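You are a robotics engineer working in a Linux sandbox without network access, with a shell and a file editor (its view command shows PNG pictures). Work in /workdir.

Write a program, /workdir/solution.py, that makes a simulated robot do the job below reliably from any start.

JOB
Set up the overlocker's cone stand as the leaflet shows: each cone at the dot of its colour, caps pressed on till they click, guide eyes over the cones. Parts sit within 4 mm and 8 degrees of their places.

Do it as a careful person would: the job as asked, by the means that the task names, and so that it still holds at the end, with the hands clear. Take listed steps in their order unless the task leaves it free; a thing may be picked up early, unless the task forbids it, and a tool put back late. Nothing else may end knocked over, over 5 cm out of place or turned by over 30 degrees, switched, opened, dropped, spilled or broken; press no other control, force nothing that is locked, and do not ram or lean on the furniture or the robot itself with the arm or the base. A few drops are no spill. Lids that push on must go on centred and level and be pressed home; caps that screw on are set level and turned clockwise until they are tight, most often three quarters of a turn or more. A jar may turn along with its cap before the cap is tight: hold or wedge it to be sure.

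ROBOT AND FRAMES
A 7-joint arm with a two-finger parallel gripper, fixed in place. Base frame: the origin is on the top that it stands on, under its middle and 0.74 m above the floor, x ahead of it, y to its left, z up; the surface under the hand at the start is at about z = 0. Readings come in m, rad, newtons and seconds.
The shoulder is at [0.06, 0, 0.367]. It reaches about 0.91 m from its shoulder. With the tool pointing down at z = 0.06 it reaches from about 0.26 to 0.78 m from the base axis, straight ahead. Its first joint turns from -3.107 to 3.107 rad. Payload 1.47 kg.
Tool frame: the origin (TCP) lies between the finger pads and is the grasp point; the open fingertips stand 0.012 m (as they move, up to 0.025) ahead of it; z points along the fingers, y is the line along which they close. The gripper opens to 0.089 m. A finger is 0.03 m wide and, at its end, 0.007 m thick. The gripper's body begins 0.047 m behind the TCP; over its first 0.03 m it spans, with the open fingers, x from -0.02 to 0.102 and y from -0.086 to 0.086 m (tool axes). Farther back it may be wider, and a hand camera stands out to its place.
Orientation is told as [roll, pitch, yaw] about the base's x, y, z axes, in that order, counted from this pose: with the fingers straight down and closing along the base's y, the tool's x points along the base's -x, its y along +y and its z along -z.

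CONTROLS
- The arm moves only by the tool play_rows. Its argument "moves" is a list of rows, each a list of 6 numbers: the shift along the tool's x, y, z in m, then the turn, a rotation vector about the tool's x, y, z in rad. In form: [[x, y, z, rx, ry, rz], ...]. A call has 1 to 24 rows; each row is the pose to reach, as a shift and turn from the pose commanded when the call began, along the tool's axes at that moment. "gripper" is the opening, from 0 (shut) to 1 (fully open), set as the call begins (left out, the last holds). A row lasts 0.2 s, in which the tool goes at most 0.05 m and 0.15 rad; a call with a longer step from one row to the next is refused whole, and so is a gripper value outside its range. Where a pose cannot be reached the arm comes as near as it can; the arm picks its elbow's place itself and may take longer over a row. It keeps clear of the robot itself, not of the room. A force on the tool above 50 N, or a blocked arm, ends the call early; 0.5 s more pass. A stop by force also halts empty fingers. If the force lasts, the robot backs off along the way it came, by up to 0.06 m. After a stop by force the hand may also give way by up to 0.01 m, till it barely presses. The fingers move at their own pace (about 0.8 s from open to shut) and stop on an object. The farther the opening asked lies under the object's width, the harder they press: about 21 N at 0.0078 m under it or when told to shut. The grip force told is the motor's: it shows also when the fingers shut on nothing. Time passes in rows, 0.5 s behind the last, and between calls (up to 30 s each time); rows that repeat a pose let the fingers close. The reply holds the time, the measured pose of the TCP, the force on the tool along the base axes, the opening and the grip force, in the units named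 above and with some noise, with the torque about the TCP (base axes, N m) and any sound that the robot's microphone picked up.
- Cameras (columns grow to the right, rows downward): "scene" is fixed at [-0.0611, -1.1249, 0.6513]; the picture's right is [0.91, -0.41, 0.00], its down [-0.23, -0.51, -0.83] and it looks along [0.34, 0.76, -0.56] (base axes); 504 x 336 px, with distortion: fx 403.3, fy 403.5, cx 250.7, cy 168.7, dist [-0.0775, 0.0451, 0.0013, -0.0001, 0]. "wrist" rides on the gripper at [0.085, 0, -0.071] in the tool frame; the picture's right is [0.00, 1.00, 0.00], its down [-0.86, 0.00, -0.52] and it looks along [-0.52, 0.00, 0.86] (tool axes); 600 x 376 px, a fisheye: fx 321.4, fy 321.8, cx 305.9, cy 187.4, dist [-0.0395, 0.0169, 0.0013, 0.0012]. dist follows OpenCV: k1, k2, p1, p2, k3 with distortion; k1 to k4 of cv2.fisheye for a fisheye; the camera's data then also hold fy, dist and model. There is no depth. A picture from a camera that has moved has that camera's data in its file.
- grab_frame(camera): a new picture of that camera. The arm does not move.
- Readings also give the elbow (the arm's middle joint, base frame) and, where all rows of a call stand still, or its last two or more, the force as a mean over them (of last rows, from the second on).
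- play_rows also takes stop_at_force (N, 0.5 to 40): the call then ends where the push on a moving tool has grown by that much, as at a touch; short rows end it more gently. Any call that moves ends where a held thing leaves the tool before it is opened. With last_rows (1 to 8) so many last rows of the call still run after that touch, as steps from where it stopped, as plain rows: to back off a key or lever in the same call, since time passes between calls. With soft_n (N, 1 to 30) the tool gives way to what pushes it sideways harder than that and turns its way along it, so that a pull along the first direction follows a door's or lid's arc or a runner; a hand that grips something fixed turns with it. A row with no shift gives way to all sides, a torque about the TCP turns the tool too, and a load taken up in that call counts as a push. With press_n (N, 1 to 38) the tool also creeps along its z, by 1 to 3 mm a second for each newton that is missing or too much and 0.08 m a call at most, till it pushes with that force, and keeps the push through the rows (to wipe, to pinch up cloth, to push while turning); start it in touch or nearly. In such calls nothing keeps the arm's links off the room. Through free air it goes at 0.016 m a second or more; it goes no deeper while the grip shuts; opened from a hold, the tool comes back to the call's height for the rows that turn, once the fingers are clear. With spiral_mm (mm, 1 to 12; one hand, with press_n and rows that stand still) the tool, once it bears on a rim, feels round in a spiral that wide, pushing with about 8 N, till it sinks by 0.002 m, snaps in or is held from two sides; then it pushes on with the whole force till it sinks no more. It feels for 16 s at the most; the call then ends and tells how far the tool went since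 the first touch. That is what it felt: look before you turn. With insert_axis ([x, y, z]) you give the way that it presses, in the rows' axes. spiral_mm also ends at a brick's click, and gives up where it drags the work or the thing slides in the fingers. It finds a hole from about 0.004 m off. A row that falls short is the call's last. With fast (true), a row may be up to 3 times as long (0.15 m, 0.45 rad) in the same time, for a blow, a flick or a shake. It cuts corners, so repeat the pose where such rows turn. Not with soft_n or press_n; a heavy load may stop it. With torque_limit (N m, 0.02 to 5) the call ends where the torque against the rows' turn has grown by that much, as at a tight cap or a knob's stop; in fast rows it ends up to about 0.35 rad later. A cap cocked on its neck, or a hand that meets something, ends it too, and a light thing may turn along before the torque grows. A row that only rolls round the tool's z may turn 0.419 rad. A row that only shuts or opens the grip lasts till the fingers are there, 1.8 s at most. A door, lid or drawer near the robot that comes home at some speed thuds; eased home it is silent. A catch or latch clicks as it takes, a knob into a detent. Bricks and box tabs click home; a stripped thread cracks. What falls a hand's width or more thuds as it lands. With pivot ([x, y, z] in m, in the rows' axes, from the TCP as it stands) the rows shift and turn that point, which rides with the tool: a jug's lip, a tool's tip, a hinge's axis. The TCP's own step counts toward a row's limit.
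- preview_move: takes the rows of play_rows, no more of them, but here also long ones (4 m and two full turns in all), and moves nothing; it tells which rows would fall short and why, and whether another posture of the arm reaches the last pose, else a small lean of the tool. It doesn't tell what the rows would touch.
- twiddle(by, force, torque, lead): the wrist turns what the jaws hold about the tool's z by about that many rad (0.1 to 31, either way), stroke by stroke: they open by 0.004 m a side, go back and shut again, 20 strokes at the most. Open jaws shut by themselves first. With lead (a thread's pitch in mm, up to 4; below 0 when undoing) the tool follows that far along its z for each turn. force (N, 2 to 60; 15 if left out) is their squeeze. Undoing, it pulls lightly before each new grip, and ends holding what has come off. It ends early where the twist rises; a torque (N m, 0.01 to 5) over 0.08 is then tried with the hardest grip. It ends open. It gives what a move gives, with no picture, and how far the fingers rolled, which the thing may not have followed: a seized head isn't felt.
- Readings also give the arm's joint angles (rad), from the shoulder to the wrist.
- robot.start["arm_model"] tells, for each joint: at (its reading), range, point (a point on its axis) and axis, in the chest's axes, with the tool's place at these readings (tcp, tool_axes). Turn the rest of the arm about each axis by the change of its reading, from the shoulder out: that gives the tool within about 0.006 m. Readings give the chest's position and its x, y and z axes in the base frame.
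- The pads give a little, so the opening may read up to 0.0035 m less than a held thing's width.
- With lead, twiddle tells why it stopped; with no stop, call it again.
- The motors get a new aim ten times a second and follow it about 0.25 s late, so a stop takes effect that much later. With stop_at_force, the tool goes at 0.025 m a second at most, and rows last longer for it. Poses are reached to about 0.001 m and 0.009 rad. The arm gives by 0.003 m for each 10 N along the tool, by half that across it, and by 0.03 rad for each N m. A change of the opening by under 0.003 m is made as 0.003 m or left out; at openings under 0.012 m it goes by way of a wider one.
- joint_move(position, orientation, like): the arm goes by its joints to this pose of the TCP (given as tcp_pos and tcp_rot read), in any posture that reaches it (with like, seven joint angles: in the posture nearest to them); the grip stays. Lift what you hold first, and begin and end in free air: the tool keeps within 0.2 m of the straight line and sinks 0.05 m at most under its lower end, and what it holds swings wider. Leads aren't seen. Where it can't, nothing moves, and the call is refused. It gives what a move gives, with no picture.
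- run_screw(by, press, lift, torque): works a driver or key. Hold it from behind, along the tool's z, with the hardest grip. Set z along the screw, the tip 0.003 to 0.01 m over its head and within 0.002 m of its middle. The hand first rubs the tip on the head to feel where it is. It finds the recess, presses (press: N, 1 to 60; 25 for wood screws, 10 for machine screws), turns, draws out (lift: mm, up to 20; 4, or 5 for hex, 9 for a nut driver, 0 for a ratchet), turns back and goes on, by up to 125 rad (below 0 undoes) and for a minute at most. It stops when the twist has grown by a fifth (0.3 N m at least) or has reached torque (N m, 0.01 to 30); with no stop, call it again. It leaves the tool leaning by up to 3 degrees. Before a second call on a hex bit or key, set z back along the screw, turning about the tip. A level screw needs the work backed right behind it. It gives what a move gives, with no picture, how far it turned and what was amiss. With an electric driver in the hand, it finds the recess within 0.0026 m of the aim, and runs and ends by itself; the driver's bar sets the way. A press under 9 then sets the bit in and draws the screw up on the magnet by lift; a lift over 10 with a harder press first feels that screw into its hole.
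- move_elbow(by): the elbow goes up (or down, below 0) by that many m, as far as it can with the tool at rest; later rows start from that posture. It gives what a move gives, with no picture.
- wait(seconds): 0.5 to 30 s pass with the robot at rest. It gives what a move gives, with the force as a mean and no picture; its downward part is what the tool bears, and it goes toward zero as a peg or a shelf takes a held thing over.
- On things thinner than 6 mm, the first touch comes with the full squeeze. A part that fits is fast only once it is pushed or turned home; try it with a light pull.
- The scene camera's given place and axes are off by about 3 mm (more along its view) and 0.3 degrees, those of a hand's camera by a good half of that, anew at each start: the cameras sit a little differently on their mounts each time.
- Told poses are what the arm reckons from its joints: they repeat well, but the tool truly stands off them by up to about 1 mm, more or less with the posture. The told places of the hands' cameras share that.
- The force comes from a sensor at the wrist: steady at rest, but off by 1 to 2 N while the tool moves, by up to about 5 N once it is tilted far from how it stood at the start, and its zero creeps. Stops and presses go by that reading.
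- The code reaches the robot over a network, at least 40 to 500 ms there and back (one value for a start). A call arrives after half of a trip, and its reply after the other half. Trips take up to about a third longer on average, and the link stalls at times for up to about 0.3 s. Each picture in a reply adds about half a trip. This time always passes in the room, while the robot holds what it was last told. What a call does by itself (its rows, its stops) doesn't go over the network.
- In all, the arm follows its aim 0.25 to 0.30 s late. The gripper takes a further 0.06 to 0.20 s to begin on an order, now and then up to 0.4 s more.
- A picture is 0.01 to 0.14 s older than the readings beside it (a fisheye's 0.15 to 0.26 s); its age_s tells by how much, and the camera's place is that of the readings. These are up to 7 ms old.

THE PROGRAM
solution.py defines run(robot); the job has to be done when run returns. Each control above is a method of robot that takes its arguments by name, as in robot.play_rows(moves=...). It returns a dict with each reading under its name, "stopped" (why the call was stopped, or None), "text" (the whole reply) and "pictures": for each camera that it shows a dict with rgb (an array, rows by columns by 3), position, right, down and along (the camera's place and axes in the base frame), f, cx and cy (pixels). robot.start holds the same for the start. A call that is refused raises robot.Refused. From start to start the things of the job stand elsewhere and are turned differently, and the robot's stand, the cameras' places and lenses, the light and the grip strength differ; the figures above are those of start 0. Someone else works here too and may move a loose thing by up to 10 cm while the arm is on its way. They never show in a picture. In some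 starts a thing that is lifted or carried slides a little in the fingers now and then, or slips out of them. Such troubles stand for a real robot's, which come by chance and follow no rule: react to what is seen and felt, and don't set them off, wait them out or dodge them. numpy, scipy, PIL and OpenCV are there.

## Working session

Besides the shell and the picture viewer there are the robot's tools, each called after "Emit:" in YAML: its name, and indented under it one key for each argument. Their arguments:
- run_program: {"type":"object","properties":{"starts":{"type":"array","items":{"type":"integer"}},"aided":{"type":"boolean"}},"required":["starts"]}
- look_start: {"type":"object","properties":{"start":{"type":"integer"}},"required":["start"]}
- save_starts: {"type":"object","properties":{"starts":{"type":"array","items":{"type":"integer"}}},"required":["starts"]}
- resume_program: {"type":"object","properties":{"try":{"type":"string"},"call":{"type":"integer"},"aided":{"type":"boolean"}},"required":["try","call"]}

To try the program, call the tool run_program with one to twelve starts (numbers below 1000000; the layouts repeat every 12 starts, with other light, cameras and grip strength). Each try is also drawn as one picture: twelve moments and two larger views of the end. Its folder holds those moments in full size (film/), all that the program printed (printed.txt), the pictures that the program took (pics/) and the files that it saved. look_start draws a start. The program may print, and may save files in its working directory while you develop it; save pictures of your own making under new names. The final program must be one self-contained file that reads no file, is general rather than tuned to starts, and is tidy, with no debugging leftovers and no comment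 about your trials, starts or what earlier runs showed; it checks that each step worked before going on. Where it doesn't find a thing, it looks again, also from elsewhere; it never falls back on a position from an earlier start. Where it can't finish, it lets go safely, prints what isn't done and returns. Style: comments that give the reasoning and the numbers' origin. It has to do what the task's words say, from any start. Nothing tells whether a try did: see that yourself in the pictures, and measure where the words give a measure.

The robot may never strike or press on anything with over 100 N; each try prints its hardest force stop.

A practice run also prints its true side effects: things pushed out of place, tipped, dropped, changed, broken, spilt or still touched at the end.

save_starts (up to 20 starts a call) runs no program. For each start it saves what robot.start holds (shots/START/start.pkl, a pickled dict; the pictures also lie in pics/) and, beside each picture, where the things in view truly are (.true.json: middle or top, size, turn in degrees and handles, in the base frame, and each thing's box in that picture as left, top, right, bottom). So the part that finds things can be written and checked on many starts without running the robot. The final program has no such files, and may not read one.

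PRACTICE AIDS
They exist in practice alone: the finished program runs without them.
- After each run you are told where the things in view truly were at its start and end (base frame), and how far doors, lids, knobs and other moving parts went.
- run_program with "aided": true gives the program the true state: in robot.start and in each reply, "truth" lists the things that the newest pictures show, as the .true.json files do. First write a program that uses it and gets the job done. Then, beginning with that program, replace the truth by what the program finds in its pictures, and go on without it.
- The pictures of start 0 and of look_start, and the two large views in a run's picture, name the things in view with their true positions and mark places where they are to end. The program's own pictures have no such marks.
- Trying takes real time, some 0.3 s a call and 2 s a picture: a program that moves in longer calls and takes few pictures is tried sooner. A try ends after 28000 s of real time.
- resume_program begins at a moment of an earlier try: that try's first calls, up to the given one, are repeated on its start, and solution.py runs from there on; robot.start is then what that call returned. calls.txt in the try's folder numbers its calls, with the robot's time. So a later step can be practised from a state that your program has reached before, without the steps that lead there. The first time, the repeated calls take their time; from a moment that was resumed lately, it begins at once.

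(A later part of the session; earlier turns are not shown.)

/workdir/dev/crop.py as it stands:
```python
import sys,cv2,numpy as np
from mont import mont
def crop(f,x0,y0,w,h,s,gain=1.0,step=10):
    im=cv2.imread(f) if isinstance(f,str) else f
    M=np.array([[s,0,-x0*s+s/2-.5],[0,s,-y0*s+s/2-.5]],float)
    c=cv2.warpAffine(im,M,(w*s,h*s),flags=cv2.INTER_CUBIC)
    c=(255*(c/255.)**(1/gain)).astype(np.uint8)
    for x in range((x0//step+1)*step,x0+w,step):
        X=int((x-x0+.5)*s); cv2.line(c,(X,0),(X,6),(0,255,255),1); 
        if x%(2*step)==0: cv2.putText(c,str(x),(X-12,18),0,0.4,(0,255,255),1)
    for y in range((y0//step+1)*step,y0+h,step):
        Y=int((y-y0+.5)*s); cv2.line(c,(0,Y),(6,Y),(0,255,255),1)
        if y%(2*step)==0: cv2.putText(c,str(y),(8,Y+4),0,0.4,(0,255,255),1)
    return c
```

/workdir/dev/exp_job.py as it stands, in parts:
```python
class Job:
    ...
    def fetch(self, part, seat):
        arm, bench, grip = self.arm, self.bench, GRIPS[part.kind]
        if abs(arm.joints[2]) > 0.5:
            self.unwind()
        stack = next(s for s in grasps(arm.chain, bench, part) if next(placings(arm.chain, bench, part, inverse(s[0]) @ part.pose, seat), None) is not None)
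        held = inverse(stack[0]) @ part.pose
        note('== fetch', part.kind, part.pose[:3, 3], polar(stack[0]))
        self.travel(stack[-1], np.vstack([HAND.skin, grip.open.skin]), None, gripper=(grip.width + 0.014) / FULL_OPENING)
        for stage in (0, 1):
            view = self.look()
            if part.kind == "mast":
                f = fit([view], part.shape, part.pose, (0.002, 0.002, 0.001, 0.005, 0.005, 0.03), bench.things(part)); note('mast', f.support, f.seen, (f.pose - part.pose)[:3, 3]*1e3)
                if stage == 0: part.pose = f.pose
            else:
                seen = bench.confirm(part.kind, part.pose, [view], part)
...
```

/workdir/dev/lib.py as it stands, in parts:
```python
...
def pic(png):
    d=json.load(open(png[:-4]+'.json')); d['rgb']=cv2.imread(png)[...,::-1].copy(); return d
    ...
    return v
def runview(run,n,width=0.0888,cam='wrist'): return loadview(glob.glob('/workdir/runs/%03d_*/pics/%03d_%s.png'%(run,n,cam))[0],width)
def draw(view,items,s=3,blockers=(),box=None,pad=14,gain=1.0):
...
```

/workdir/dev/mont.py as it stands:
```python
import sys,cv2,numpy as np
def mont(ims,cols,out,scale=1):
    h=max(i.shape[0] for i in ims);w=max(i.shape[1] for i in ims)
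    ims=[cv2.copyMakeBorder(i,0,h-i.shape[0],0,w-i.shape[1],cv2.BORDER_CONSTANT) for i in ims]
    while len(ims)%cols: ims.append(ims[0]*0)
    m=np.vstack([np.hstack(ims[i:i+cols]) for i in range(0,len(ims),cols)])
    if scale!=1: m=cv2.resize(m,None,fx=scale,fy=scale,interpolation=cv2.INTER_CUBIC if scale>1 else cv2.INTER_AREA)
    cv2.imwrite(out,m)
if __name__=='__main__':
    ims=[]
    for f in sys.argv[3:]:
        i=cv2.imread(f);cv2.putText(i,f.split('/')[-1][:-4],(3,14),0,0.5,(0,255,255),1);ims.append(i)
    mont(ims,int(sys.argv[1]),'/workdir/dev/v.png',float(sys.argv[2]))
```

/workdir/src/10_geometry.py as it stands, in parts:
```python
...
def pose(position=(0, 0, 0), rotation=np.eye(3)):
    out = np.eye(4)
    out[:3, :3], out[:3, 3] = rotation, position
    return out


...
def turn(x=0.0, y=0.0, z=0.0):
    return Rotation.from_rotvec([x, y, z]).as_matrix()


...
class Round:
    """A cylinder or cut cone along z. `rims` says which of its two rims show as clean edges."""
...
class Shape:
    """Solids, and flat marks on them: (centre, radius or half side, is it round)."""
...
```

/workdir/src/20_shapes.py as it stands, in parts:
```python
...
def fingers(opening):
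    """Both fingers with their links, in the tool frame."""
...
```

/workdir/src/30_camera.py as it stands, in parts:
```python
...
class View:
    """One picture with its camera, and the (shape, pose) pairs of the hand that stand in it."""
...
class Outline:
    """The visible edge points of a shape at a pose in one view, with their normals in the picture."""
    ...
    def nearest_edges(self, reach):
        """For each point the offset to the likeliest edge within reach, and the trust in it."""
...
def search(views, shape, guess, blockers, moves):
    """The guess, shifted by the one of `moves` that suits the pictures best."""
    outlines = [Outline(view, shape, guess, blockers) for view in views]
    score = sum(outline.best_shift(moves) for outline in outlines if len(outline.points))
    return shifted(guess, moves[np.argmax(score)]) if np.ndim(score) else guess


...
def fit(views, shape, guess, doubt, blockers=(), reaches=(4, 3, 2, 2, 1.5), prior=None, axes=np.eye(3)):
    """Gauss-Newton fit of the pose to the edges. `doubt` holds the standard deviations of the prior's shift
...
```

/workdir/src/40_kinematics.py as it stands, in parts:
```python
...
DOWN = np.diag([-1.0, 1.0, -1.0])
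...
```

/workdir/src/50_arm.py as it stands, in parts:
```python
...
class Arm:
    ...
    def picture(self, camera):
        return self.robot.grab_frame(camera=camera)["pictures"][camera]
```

View /workdir/dev/v.png

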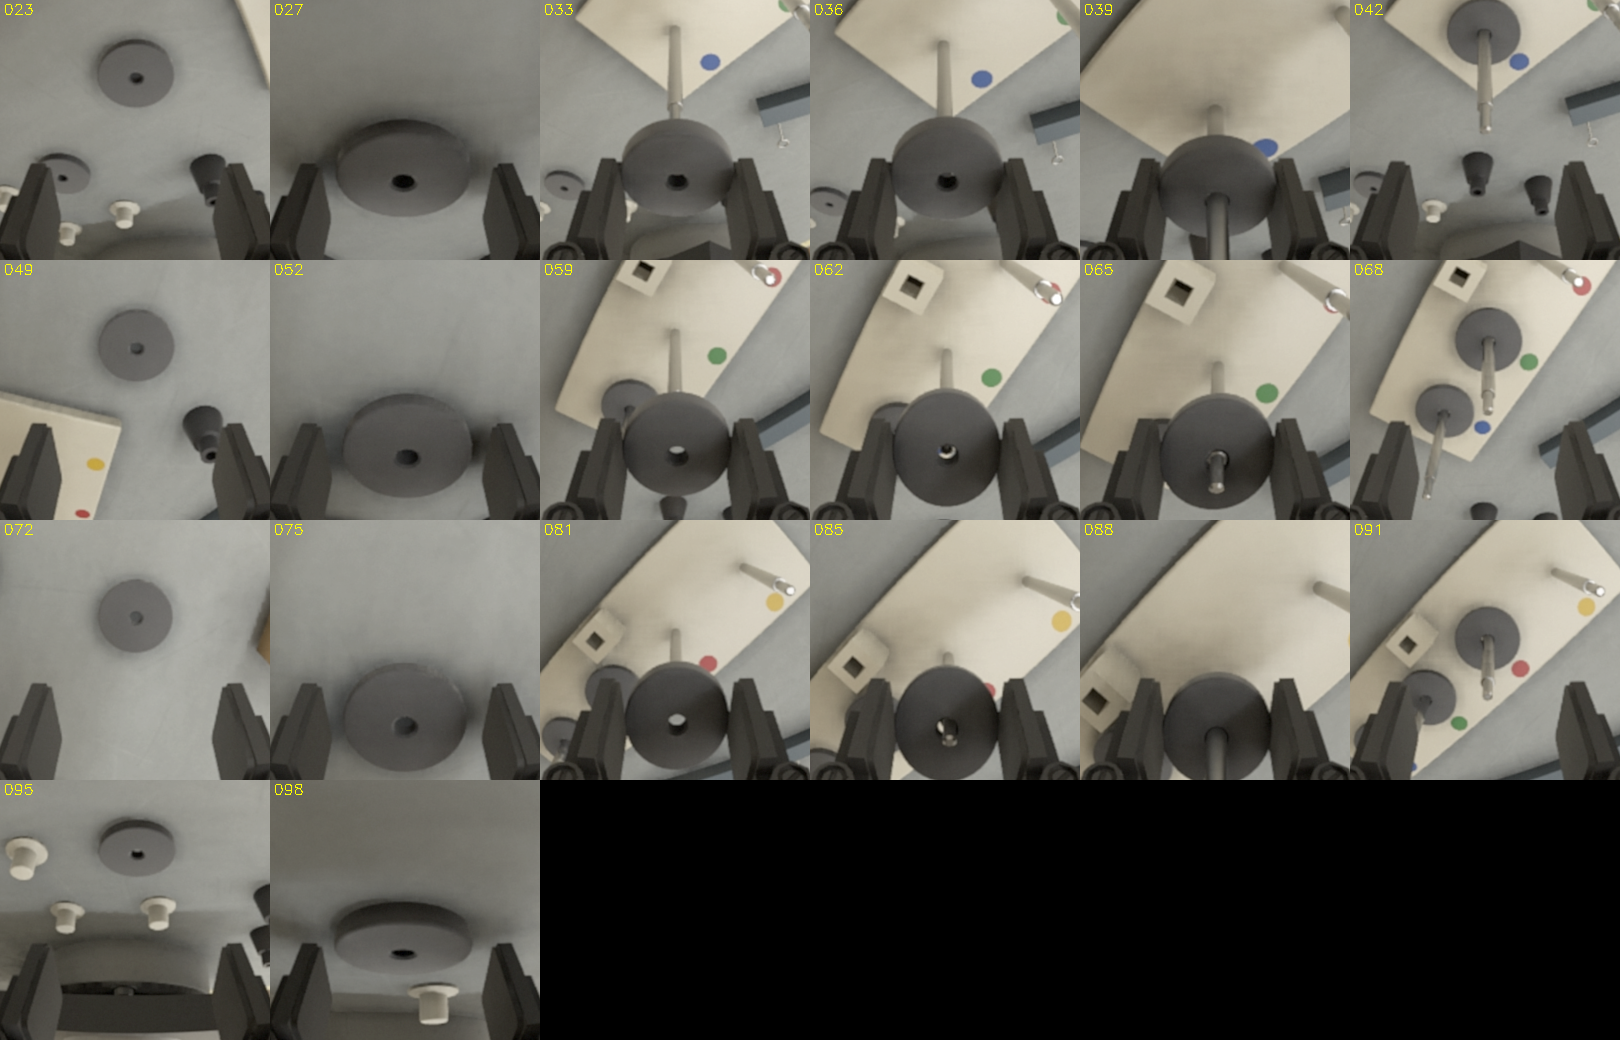

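```bash
cd /workdir && grep -B1 '^held' runs/008_start0/log.txt | grep gripper | sed -E 's/.*gripper.: ([0-9.]+).*( w [0-9. ]+) q.*/\1 \2/' | tr '\n' ';'; grep -E '^stand|^pin off' runs/008_start0/log.txt | sed -E 's/([0-9]\.[0-9]{2})[0-9]+/\1/g; s/ +/ /g' | paste - - | cut -c1-170 | awk 'NR%2==1'; grep -E 'confirm' runs/008_start0/log.txt | tail -36 | awk '{printf "%s m%s s%s l%s; ", $2,$(NF-5),$(NF-2),$NF}'; cd dev; python3 - <<'EOF'
from crop import *
import glob,re
fs=sorted(glob.glob('/workdir/runs/008_start0/pics/*_wrist.png'))
sel=fs[31:36]+fs[52:57]+fs[72:78]+fs[-11:]
ims=[]
for f in sel:
    i=crop(f,190,30,230,300,1,1.4,1000); cv2.putText(i,f[-13:-10],(3,14),0,0.5,(0,255,255),1); ims.append(i)
mont(ims,7,'v.png')
EOF
```

```text
0.445  w 0.0415 4.7;0.445  w 0.042 5.3;0.445  w 0.042 4.7;0.445  w 0.0425 5.6;0.072  w 0.0156 17.3;0.072  w 0.0156 18.7;0.072  w 0.0151 19.1;0.072  w 0.0151 15.7;0.382  w 0.0427 18.0;0.382  w 0.0427 16.6;0.382  w 0.0427 21.2;0.382  w 0.0432 17.3;0.07  w 0.0161 18.5;0.07  w 0.0156 19.1;0.07  w 0.0156 18.3;0.07  w 0.0156 18.7;0.007  w 0.0101 20.4;0.121  w 0.0199 18.2;stand support 0.94 seen 0.41 [0.96 0.07 0.12] [-0.00 0.00 -0.00] mount [0.12 0.45 0.85]	pin off [-0.86 0.59 0.20]
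stand support 0.96 seen 0.53 [ 0.17 -0.56 0.15] [-0.00 0.00 0.00] mount [0.12 0.26 0.77]	pin off [0.10 0.58 0.15 ]
stand support 0.93 seen 0.27 [1.04 0.11 0.36] [-0.00 -0.00 -0.00 ] mount [0.13 0.18 0.56]	pin off [-0.53 0.50 0.49]
stand support 0.85 seen 0.54 [ 0.27 -0.39 0.54 ] [-0.00 0.00 -0.00] mount [0.12 0.16 0.50]	pin off [-0.09 0.40 0.52]
stand support 0.93 seen 0.35 [0.61 0.28 0.06] [ 0.00 0.00 -0.00] mount [0.16 0.19 0.33]	pin off [-0.53 0.41 -0.09 ]
stand support 0.94 seen 0.40 [-0.02 -0.39 0.61] [-0.00 0.00 -0.00] mount [0.12 0.24 0.36]	pin off [0.07 0.24 0.62]
stand support 0.90 seen 0.20 [0.44 0.19 0.58] [-0.00 -0.00 -0.00 ] mount [0.08 0.24 0.42]	pin off [-0.22 0.16 0.60]
stand support 0.91 seen 0.32 [ 0.82 -0.16 0.87] [-0.00 -0.00 -0.00] mount [0.04 0.26 0.33]	pin off [-0.49 0.64 0.82]
stand support 0.97 seen 0.33 [0.57 0.22 1.09] [-0.00 0.00 -0.00] mount [-0.00 0.23 0.36]	pin off [-0.26 0.66 1.14]
cap m24.9 s0.04 l0.11; cap m16.6 s0.16 l0.08; pad m1.0 s0.88 l0.89; pad m0.4 s0.55 l0.60; pad m1.2 s0.83 l0.91; pad m0.0 s0.70 l0.69; pad m0.9 s0.63 l0.86; pad m0.8 s0.69 l0.64; pad m1.5 s0.85 l0.50; pad m0.8 s0.52 l0.17; holder m1.6 s0.89 l0.57; holder m2.6 s0.56 l0.37; holder m1.1 s0.86 l0.74; holder m0.5 s0.84 l0.65; holder m1.1 s0.89 l0.81; holder m0.7 s0.89 l0.59; holder m2.9 s0.85 l0.60; holder m0.1 s0.53 l0.38; cone m0.6 s0.90 l0.81; cone m1.5 s0.48 l1.00; cone m0.7 s0.94 l1.00; cone m0.4 s0.77 l0.79; cone m0.3 s0.86 l0.75; cone m1.0 s0.51 l0.79; cone m0.4 s0.89 l0.83; cone m1.7 s0.46 l1.00; cap m0.4 s0.78 l0.44; cap m0.5 s0.55 l0.41; cap m1.5 s0.83 l0.37; cap m7.7 s0.39 l0.30; cap m0.9 s0.91 l0.06; cap m2.2 s0.53 l0.13; cap m1.4 s0.79 l0.51; cap m2.5 s0.42 l0.25; bar m0.2 s0.80 l0.57; bar m0.3 s0.70 l0.65; 
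```

View /workdir/dev/v.png

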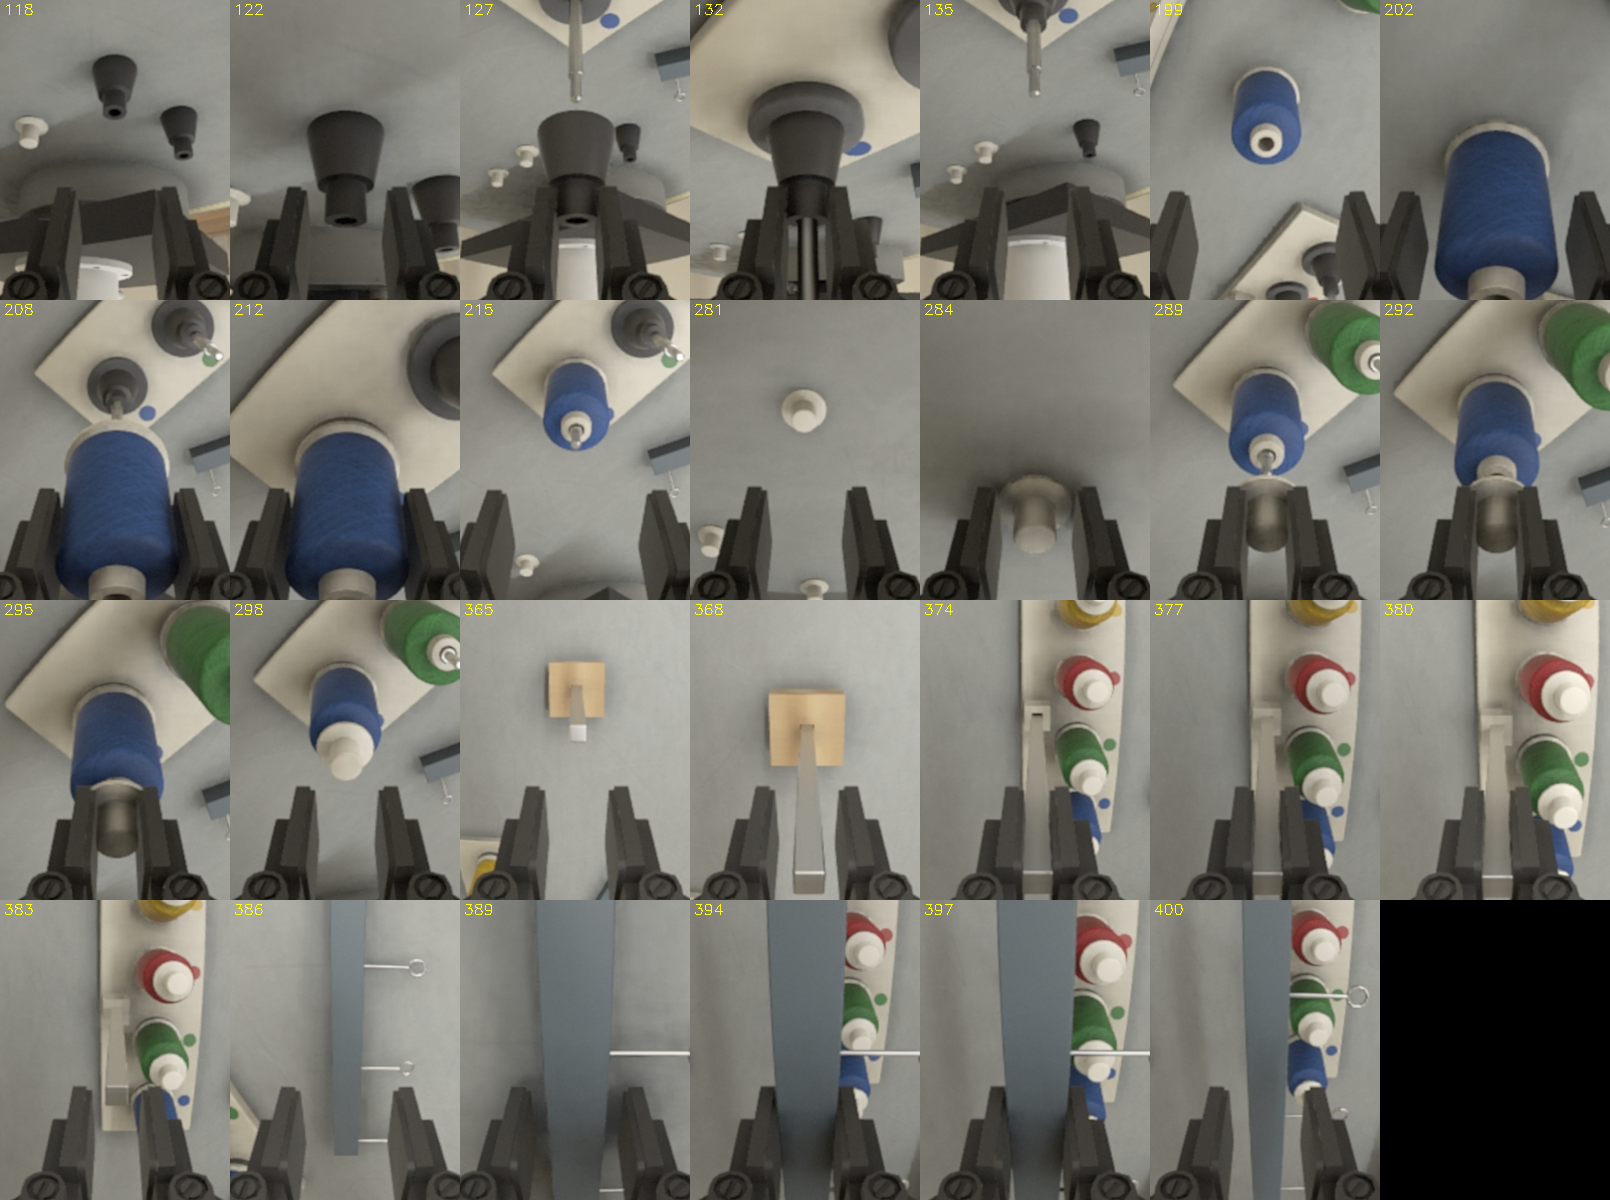

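```bash
cd /workdir && cat > dev/replay.py <<'EOF'
from lib import *
import re
def replay(folder):
    """views in order with .width, .tool, .after (log lines following), .head (last == line)"""
    fs=sorted(glob.glob(folder+'/pics/*.png'),key=lambda f:int(f.split('/')[-1].split('_')[0])); fs=[f for f in fs if '/000_' not in f]; out=[]; w=0.0888; head=''; tool=None
    for l in open(folder+'/log.txt'):
        m=re.search(r' \d+\.\d (\[[^\]]*\]) (\[[^\]]*\]) F .* w ([0-9.]+)',l)
        if m: w=float(m[3]); tool=pose(eval(m[1]),Rotation.from_euler('xyz',eval(m[2])).as_matrix()@DOWN)
        if l.startswith('=='): head=l; 
        if 'grab_frame' in l and len(out)<len(fs):
            v=View(pic(fs[len(out)]),[(fingers(w),tool)] if 'wrist' in l else []); v.name=fs[len(out)]; v.width=w; v.tool=tool; v.head=head; v.after=[]; out.append(v)
        elif out: out[-1].after.append(l)
    return out
def nums(s): return np.array([float(x) for x in re.findall(r'-?\d+\.\d*(?:e-?\d+)?',s)])
EOF
cat > dev/dims.py <<'EOF'
from replay import *
V=replay('/workdir/runs/008_start0')
M=pose([0.0001,0.0002,0.0005],turn(*np.radians([-0.2753,-0.004,-0.0653])))
MK={'pad':([7.4,24.3,4.1],lambda p:Shape([Round(0,p[0],p[1])],[((0,0,p[0]),p[2],True)])),
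'holder':([23.8,16.2,10.9,37.8,7.7,4.1],lambda p:Shape([Round(0,p[0],p[1],p[2]),Round(p[0],p[3],p[4])],[((0,0,p[3]),p[5],True)])),
'cone':([3.6,25.1,64.7,22.7,20.4,75.6,8.5,4.4],lambda p:Shape([Round(0,p[0],p[1],rims=(False,True)),Round(p[0],p[2],p[3],p[4]),Round(p[2],p[5],p[6])],[((0,0,p[5]),p[7],True)])),
'cap':([2.2,14.9,19.4,7.6],lambda p:Shape([Round(0,p[0],p[1],rims=(False,True)),Round(p[0],p[2],p[3])]))}
for kind in sys.argv[1:]:
    items=[]
    for v in V:
        v.pose=v.told@M
        if v.head.startswith('== fetch '+kind) and any('confirm' in l for l in v.after): items.append([v,pose([*nums(v.head)[:2],0]),(0.002,0.002,0.0004,1e-5,1e-5,1e-5)])
    p0,mk=MK[kind]; p=np.array(p0)
    def score(p,upd=False):
        sh=mk(p/1e3); tot=[]
        for it in items:
            v,g,d=it
            f=fit([v],sh,g,d,reaches=(4,3,2) if upd else (2.5,),prior=pose([*g[:2,3],0]))
            if upd: it[1]=f.pose
            o=Outline(v,sh,f.pose,[]); m,t=o.nearest_edges(2.5); tot.append((t*np.exp(-(m/0.8)**2)).sum()/max(t.sum(),1e-9))
        return np.mean(tot)
    score(p,True); best=score(p,True); print(kind,len(items),'start',round(best,3))
    for step in (0.4,0.4,0.2,0.2,0.1):
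        for i in range(len(p)):
            for sg in (1,-1):
                q=p.copy(); q[i]+=sg*step; s=score(q)
                if s>best+1e-3: p,best=q,s; break
        best=score(p,True)
    print(kind,p,round(best,3),'z',[round(it[1][2,3]*1e3,1) for it in items])
    ims=[draw(it[0],[(mk(p/1e3),it[1])],3,box=True,gain=1.5) for it in items[1:6:2]]; mont(ims,3,'d_%s.png'%kind)
EOF
cd dev && (python3 dims.py pad cone > o1.txt 2>&1 & python3 dims.py holder cap > o2.txt 2>&1; wait; cat o1.txt o2.txt | sed 's/np.float64//g'); python3 - <<'EOF'
from mont import *
ims=[cv2.imread('d_%s.png'%k) for k in('pad','holder','cap','cone')]
w=max(i.shape[1] for i in ims)
cv2.imwrite('v.png',np.vstack([cv2.copyMakeBorder(i,0,0,0,w-i.shape[1],0) for i in ims]))
EOF
```

```text
pad 8 start 0.707
pad [ 6.5 24.9  4.1] 0.748 z [(-0.9), (1.3), (-0.6), (0.7), (-0.2), (0.3), (0.3), (1.7)]
cone 8 start 0.746
cone [ 4.4 25.1 64.5 22.7 20.4 75.6  8.5  4.5] 0.763 z [(0.0), (1.4), (0.2), (0.2), (0.3), (1.1), (-0.1), (1.5)]
holder 8 start 0.845
holder [23.8 16.3 10.9 37.9  7.7  4.1] 0.846 z [(0.1), (1.2), (-0.3), (0.4), (-0.2), (0.2), (0.4), (1.3)]
cap 8 start 0.648
cap [ 2.  14.9 18.9  8. ] 0.681 z [(0.3), (1.2), (1.3), (-0.3), (0.8), (-0.8), (1.5), (0.0)]
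```

View /workdir/dev/v.png

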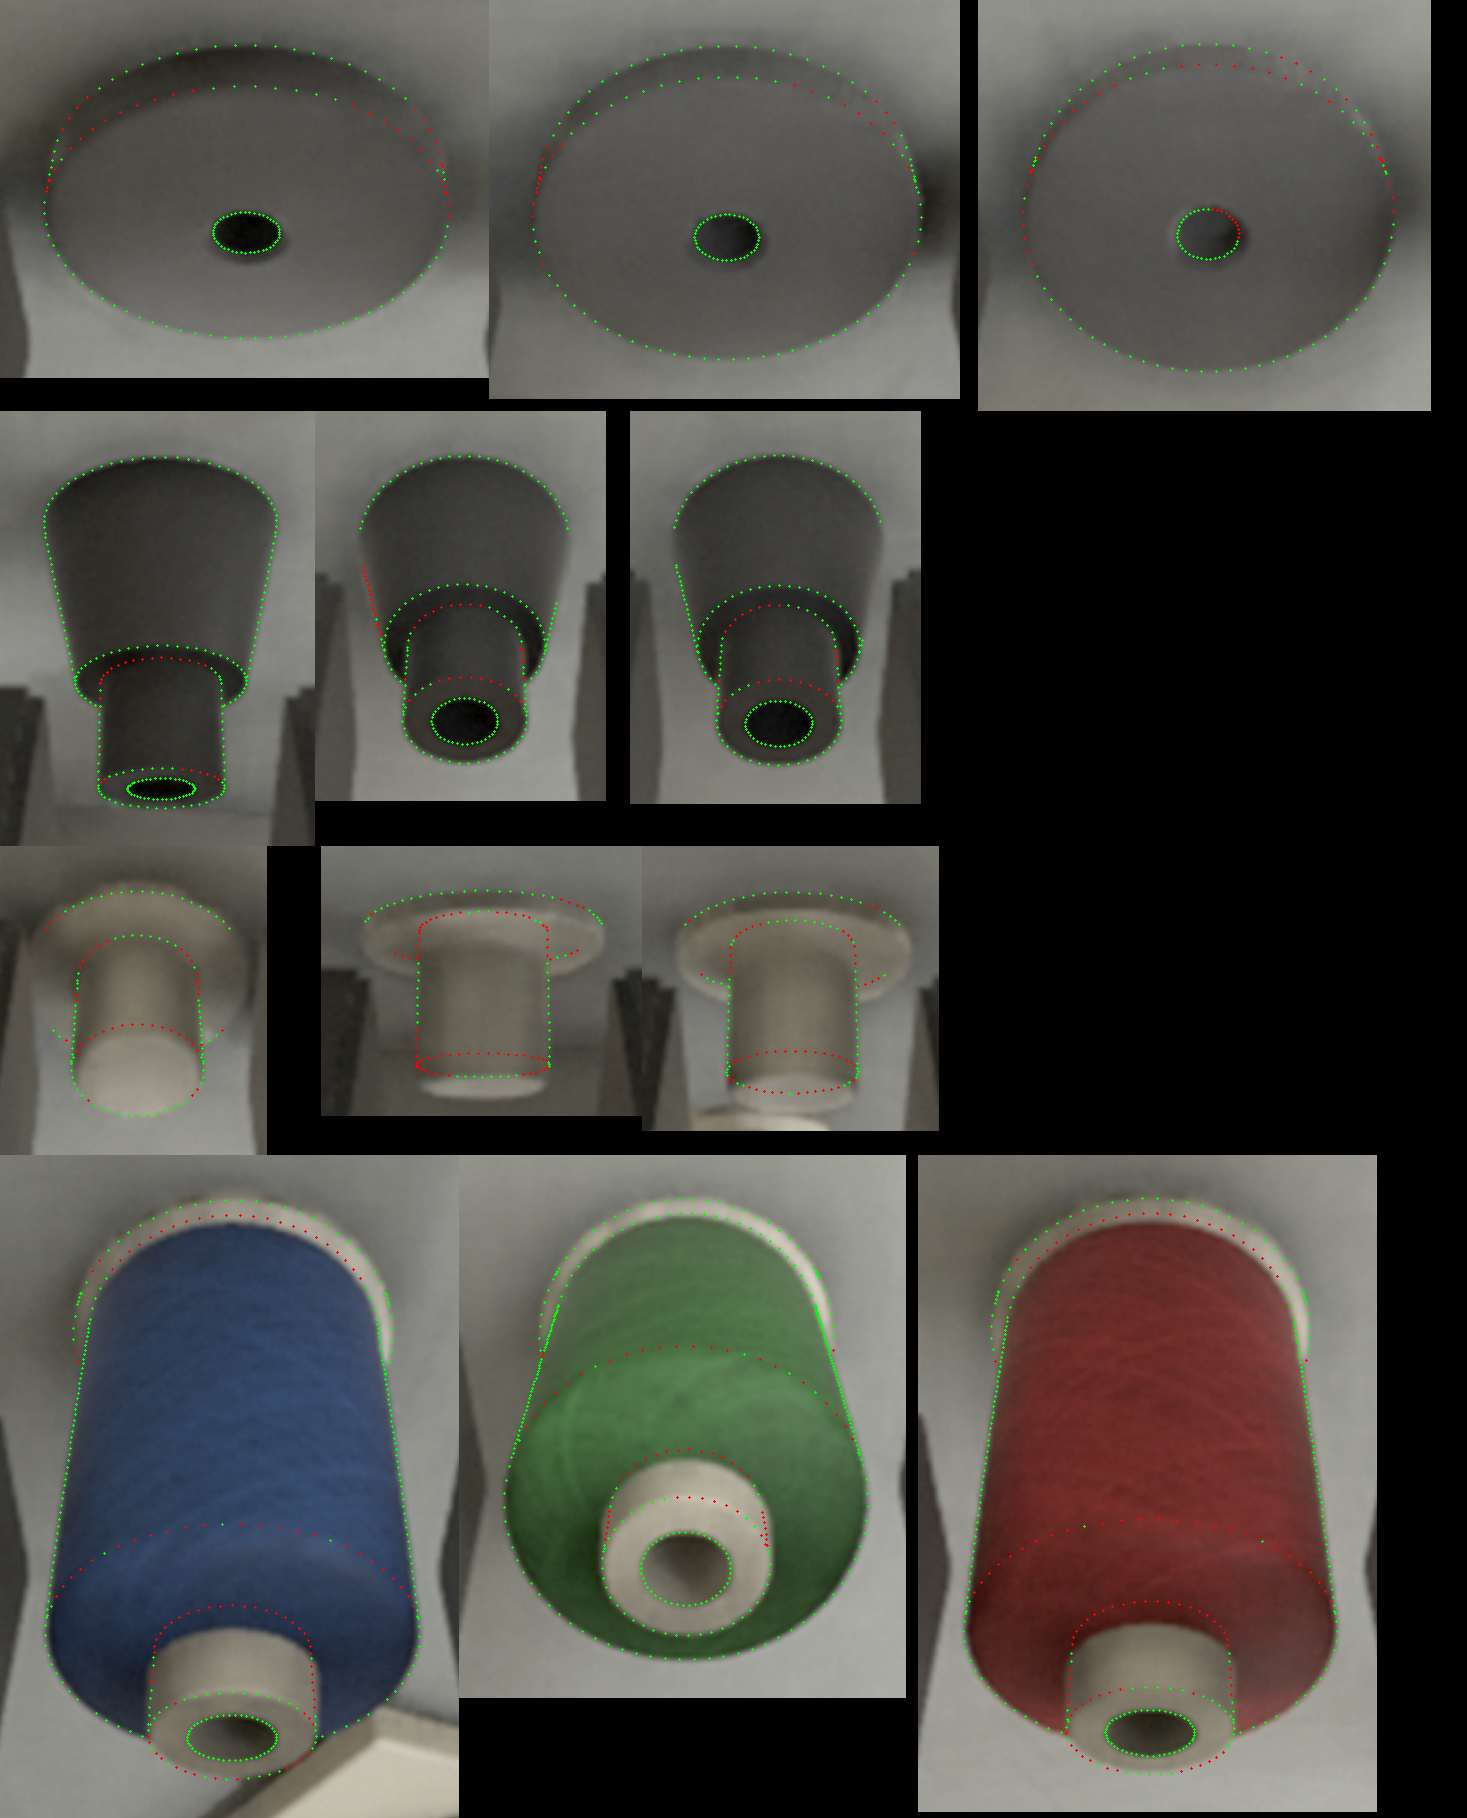

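```bash
cd /workdir && ls -la . src dev runs 2>/dev/null | head -100 && wc -l src/*.py dev/exp_job.py
```

```text
.:
total 92
drwxr-xr-x  8 agent agent  4096 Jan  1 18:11 .
drwxr-xr-x 22 root  root   4096 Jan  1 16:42 ..
drwxr-xr-x  2 agent agent  4096 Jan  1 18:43 dev
drwxr-xr-x  2 agent agent  4096 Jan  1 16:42 pics
drwxr-xr-x 20 agent agent  4096 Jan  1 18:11 runs
drwxr-xr-x 14 agent agent  4096 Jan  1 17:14 shots
-rw-r--r--  1 agent agent 60555 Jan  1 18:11 solution.py
drwxr-xr-x  2 agent agent  4096 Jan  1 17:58 src
drwxr-xr-x  3 agent agent  4096 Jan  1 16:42 start0

dev:
total 14300
drwxr-xr-x 2 agent agent    4096 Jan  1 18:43 .
drwxr-xr-x 8 agent agent    4096 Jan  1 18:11 ..
-rw-r--r-- 1 agent agent    2083 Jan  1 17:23 base.py
-rw-r--r-- 1 agent agent    3984 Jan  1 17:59 bench0.pkl
-rw-r--r-- 1 agent agent    3984 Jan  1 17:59 bench1.pkl
-rw-r--r-- 1 agent agent    3805 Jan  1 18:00 bench10.pkl
-rw-r--r-- 1 agent agent    3984 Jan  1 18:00 bench11.pkl
-rw-r--r-- 1 agent agent    3984 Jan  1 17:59 bench2.pkl
-rw-r--r-- 1 agent agent    3984 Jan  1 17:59 bench3.pkl
-rw-r--r-- 1 agent agent    3984 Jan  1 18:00 bench4.pkl
-rw-r--r-- 1 agent agent    3984 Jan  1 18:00 bench5.pkl
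-rw-r--r-- 1 agent agent    3984 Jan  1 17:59 bench6.pkl
-rw-r--r-- 1 agent agent    3805 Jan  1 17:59 bench7.pkl
-rw-r--r-- 1 agent agent    3984 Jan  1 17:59 bench8.pkl
-rw-r--r-- 1 agent agent    3984 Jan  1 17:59 bench9.pkl
-rw-r--r-- 1 agent agent    8637 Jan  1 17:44 calib.pkl
-rw-r--r-- 1 agent agent    6058 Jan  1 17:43 calib.py
-rw-r--r-- 1 agent agent    2171 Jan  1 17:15 cam.py
-rw-r--r-- 1 agent agent    1513 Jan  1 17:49 colours.py
-rw-r--r-- 1 agent agent     708 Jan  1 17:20 crop.py
-rw-r--r-- 1 agent agent  223137 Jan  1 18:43 d_cap.png
-rw-r--r-- 1 agent agent  752715 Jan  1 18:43 d_cone.png
-rw-r--r-- 1 agent agent  332352 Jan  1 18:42 d_holder.png
-rw-r--r-- 1 agent agent  393035 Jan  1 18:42 d_pad.png
-rw-r--r-- 1 agent agent     543 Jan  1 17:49 data.py
-rw-r--r-- 1 agent agent    1810 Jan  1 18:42 dims.py
-rw-r--r-- 1 agent agent    7251 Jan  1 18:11 exp_job.py
-rw-r--r-- 1 agent agent    1101 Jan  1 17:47 exp_survey.py
-rw-r--r-- 1 agent agent     723 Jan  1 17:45 iktest.py
-rw-r--r-- 1 agent agent     571 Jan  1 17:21 kin.py
-rw-r--r-- 1 agent agent    1624 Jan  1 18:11 lib.py
-rw-r--r-- 1 agent agent     718 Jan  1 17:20 mont.py
-rw-r--r-- 1 agent agent     399 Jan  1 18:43 o1.txt
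-rw-r--r-- 1 agent agent     398 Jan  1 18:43 o2.txt
-rw-r--r-- 1 agent agent     944 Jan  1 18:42 replay.py
-rw-r--r-- 1 agent agent 1318311 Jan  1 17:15 scene0.png
-rw-r--r-- 1 agent agent 3097197 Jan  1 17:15 scene_all.png
-rw-r--r-- 1 agent agent    2066 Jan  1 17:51 stands.pkl
-rw-r--r-- 1 agent agent     802 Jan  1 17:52 t_leaf.py
-rw-r--r-- 1 agent agent     843 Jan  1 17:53 t_leaf2.py
-rw-r--r-- 1 agent agent     415 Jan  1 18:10 t_miss.py
-rw-r--r-- 1 agent agent    1217 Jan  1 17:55 t_parts.py
-rw-r--r-- 1 agent agent    1407 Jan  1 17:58 t_plan.py
-rw-r--r-- 1 agent agent    1049 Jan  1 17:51 t_spot.py
-rw-r--r-- 1 agent agent    1315 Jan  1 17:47 tail_log.py
-rw-r--r-- 1 agent agent 1712444 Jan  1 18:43 v.png
-rw-r--r-- 1 agent agent 1203519 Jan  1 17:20 v2.png
-rw-r--r-- 1 agent agent 1549304 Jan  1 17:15 wrist0.png
-rw-r--r-- 1 agent agent 3864781 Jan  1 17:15 wrist_all.png

runs:
total 80
drwxr-xr-x 20 agent agent 4096 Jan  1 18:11 .
drwxr-xr-x  8 agent agent 4096 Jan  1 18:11 ..
drwxr-xr-x  4 agent agent 4096 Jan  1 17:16 002_start0
drwxr-xr-x  4 agent agent 4096 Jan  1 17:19 003_start0
drwxr-xr-x  4 agent agent 4096 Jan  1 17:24 004_start0
drwxr-xr-x  4 agent agent 4096 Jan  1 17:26 005_start0
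drwxr-xr-x  4 agent agent 4096 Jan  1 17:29 006_start0
drwxr-xr-x  4 agent agent 4096 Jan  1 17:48 007_start0
drwxr-xr-x  4 agent agent 4096 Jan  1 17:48 007_start1
drwxr-xr-x  4 agent agent 4096 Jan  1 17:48 007_start10
drwxr-xr-x  4 agent agent 4096 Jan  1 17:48 007_start11
drwxr-xr-x  4 agent agent 4096 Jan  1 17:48 007_start2
drwxr-xr-x  4 agent agent 4096 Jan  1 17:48 007_start3
drwxr-xr-x  4 agent agent 4096 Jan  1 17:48 007_start4
drwxr-xr-x  4 agent agent 4096 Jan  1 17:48 007_start5
drwxr-xr-x  4 agent agent 4096 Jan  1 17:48 007_start6
drwxr-xr-x  4 agent agent 4096 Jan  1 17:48 007_start7
drwxr-xr-x  4 agent agent 4096 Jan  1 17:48 007_start8
drwxr-xr-x  4 agent agent 4096 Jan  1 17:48 007_start9
drwxr-xr-x  4 agent agent 4096 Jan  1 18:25 008_start0

src:
total 76
drwxr-xr-x 2 agent agent  4096 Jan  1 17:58 .
drwxr-xr-x 8 agent agent  4096 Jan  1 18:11 ..
-rw-r--r-- 1 agent agent  8347 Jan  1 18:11 10_geometry.py
-rw-r--r-- 1 agent agent  4527 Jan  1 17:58 20_shapes.py
-rw-r--r-- 1 agent agent 10129 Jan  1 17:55 30_camera.py
-rw-r--r-- 1 agent agent  3899 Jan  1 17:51 35_spotting.py
-rw-r--r-- 1 agent agent  7352 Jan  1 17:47 40_kinematics.py
-rw-r--r-- 1 agent agent  3080 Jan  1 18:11 50_arm.py
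-rw-r--r-- 1 agent agent  8435 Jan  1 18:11 60_bench.py
-rw-r--r-- 1 agent agent  6220 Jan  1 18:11 70_planning.py
  198 src/10_geometry.py
   75 src/20_shapes.py
  191 src/30_camera.py
   69 src/35_spotting.py
  138 src/40_kinematics.py
   66 src/50_arm.py
  144 src/60_bench.py
  107 src/70_planning.py
  137 dev/exp_job.py
 1125 total
```

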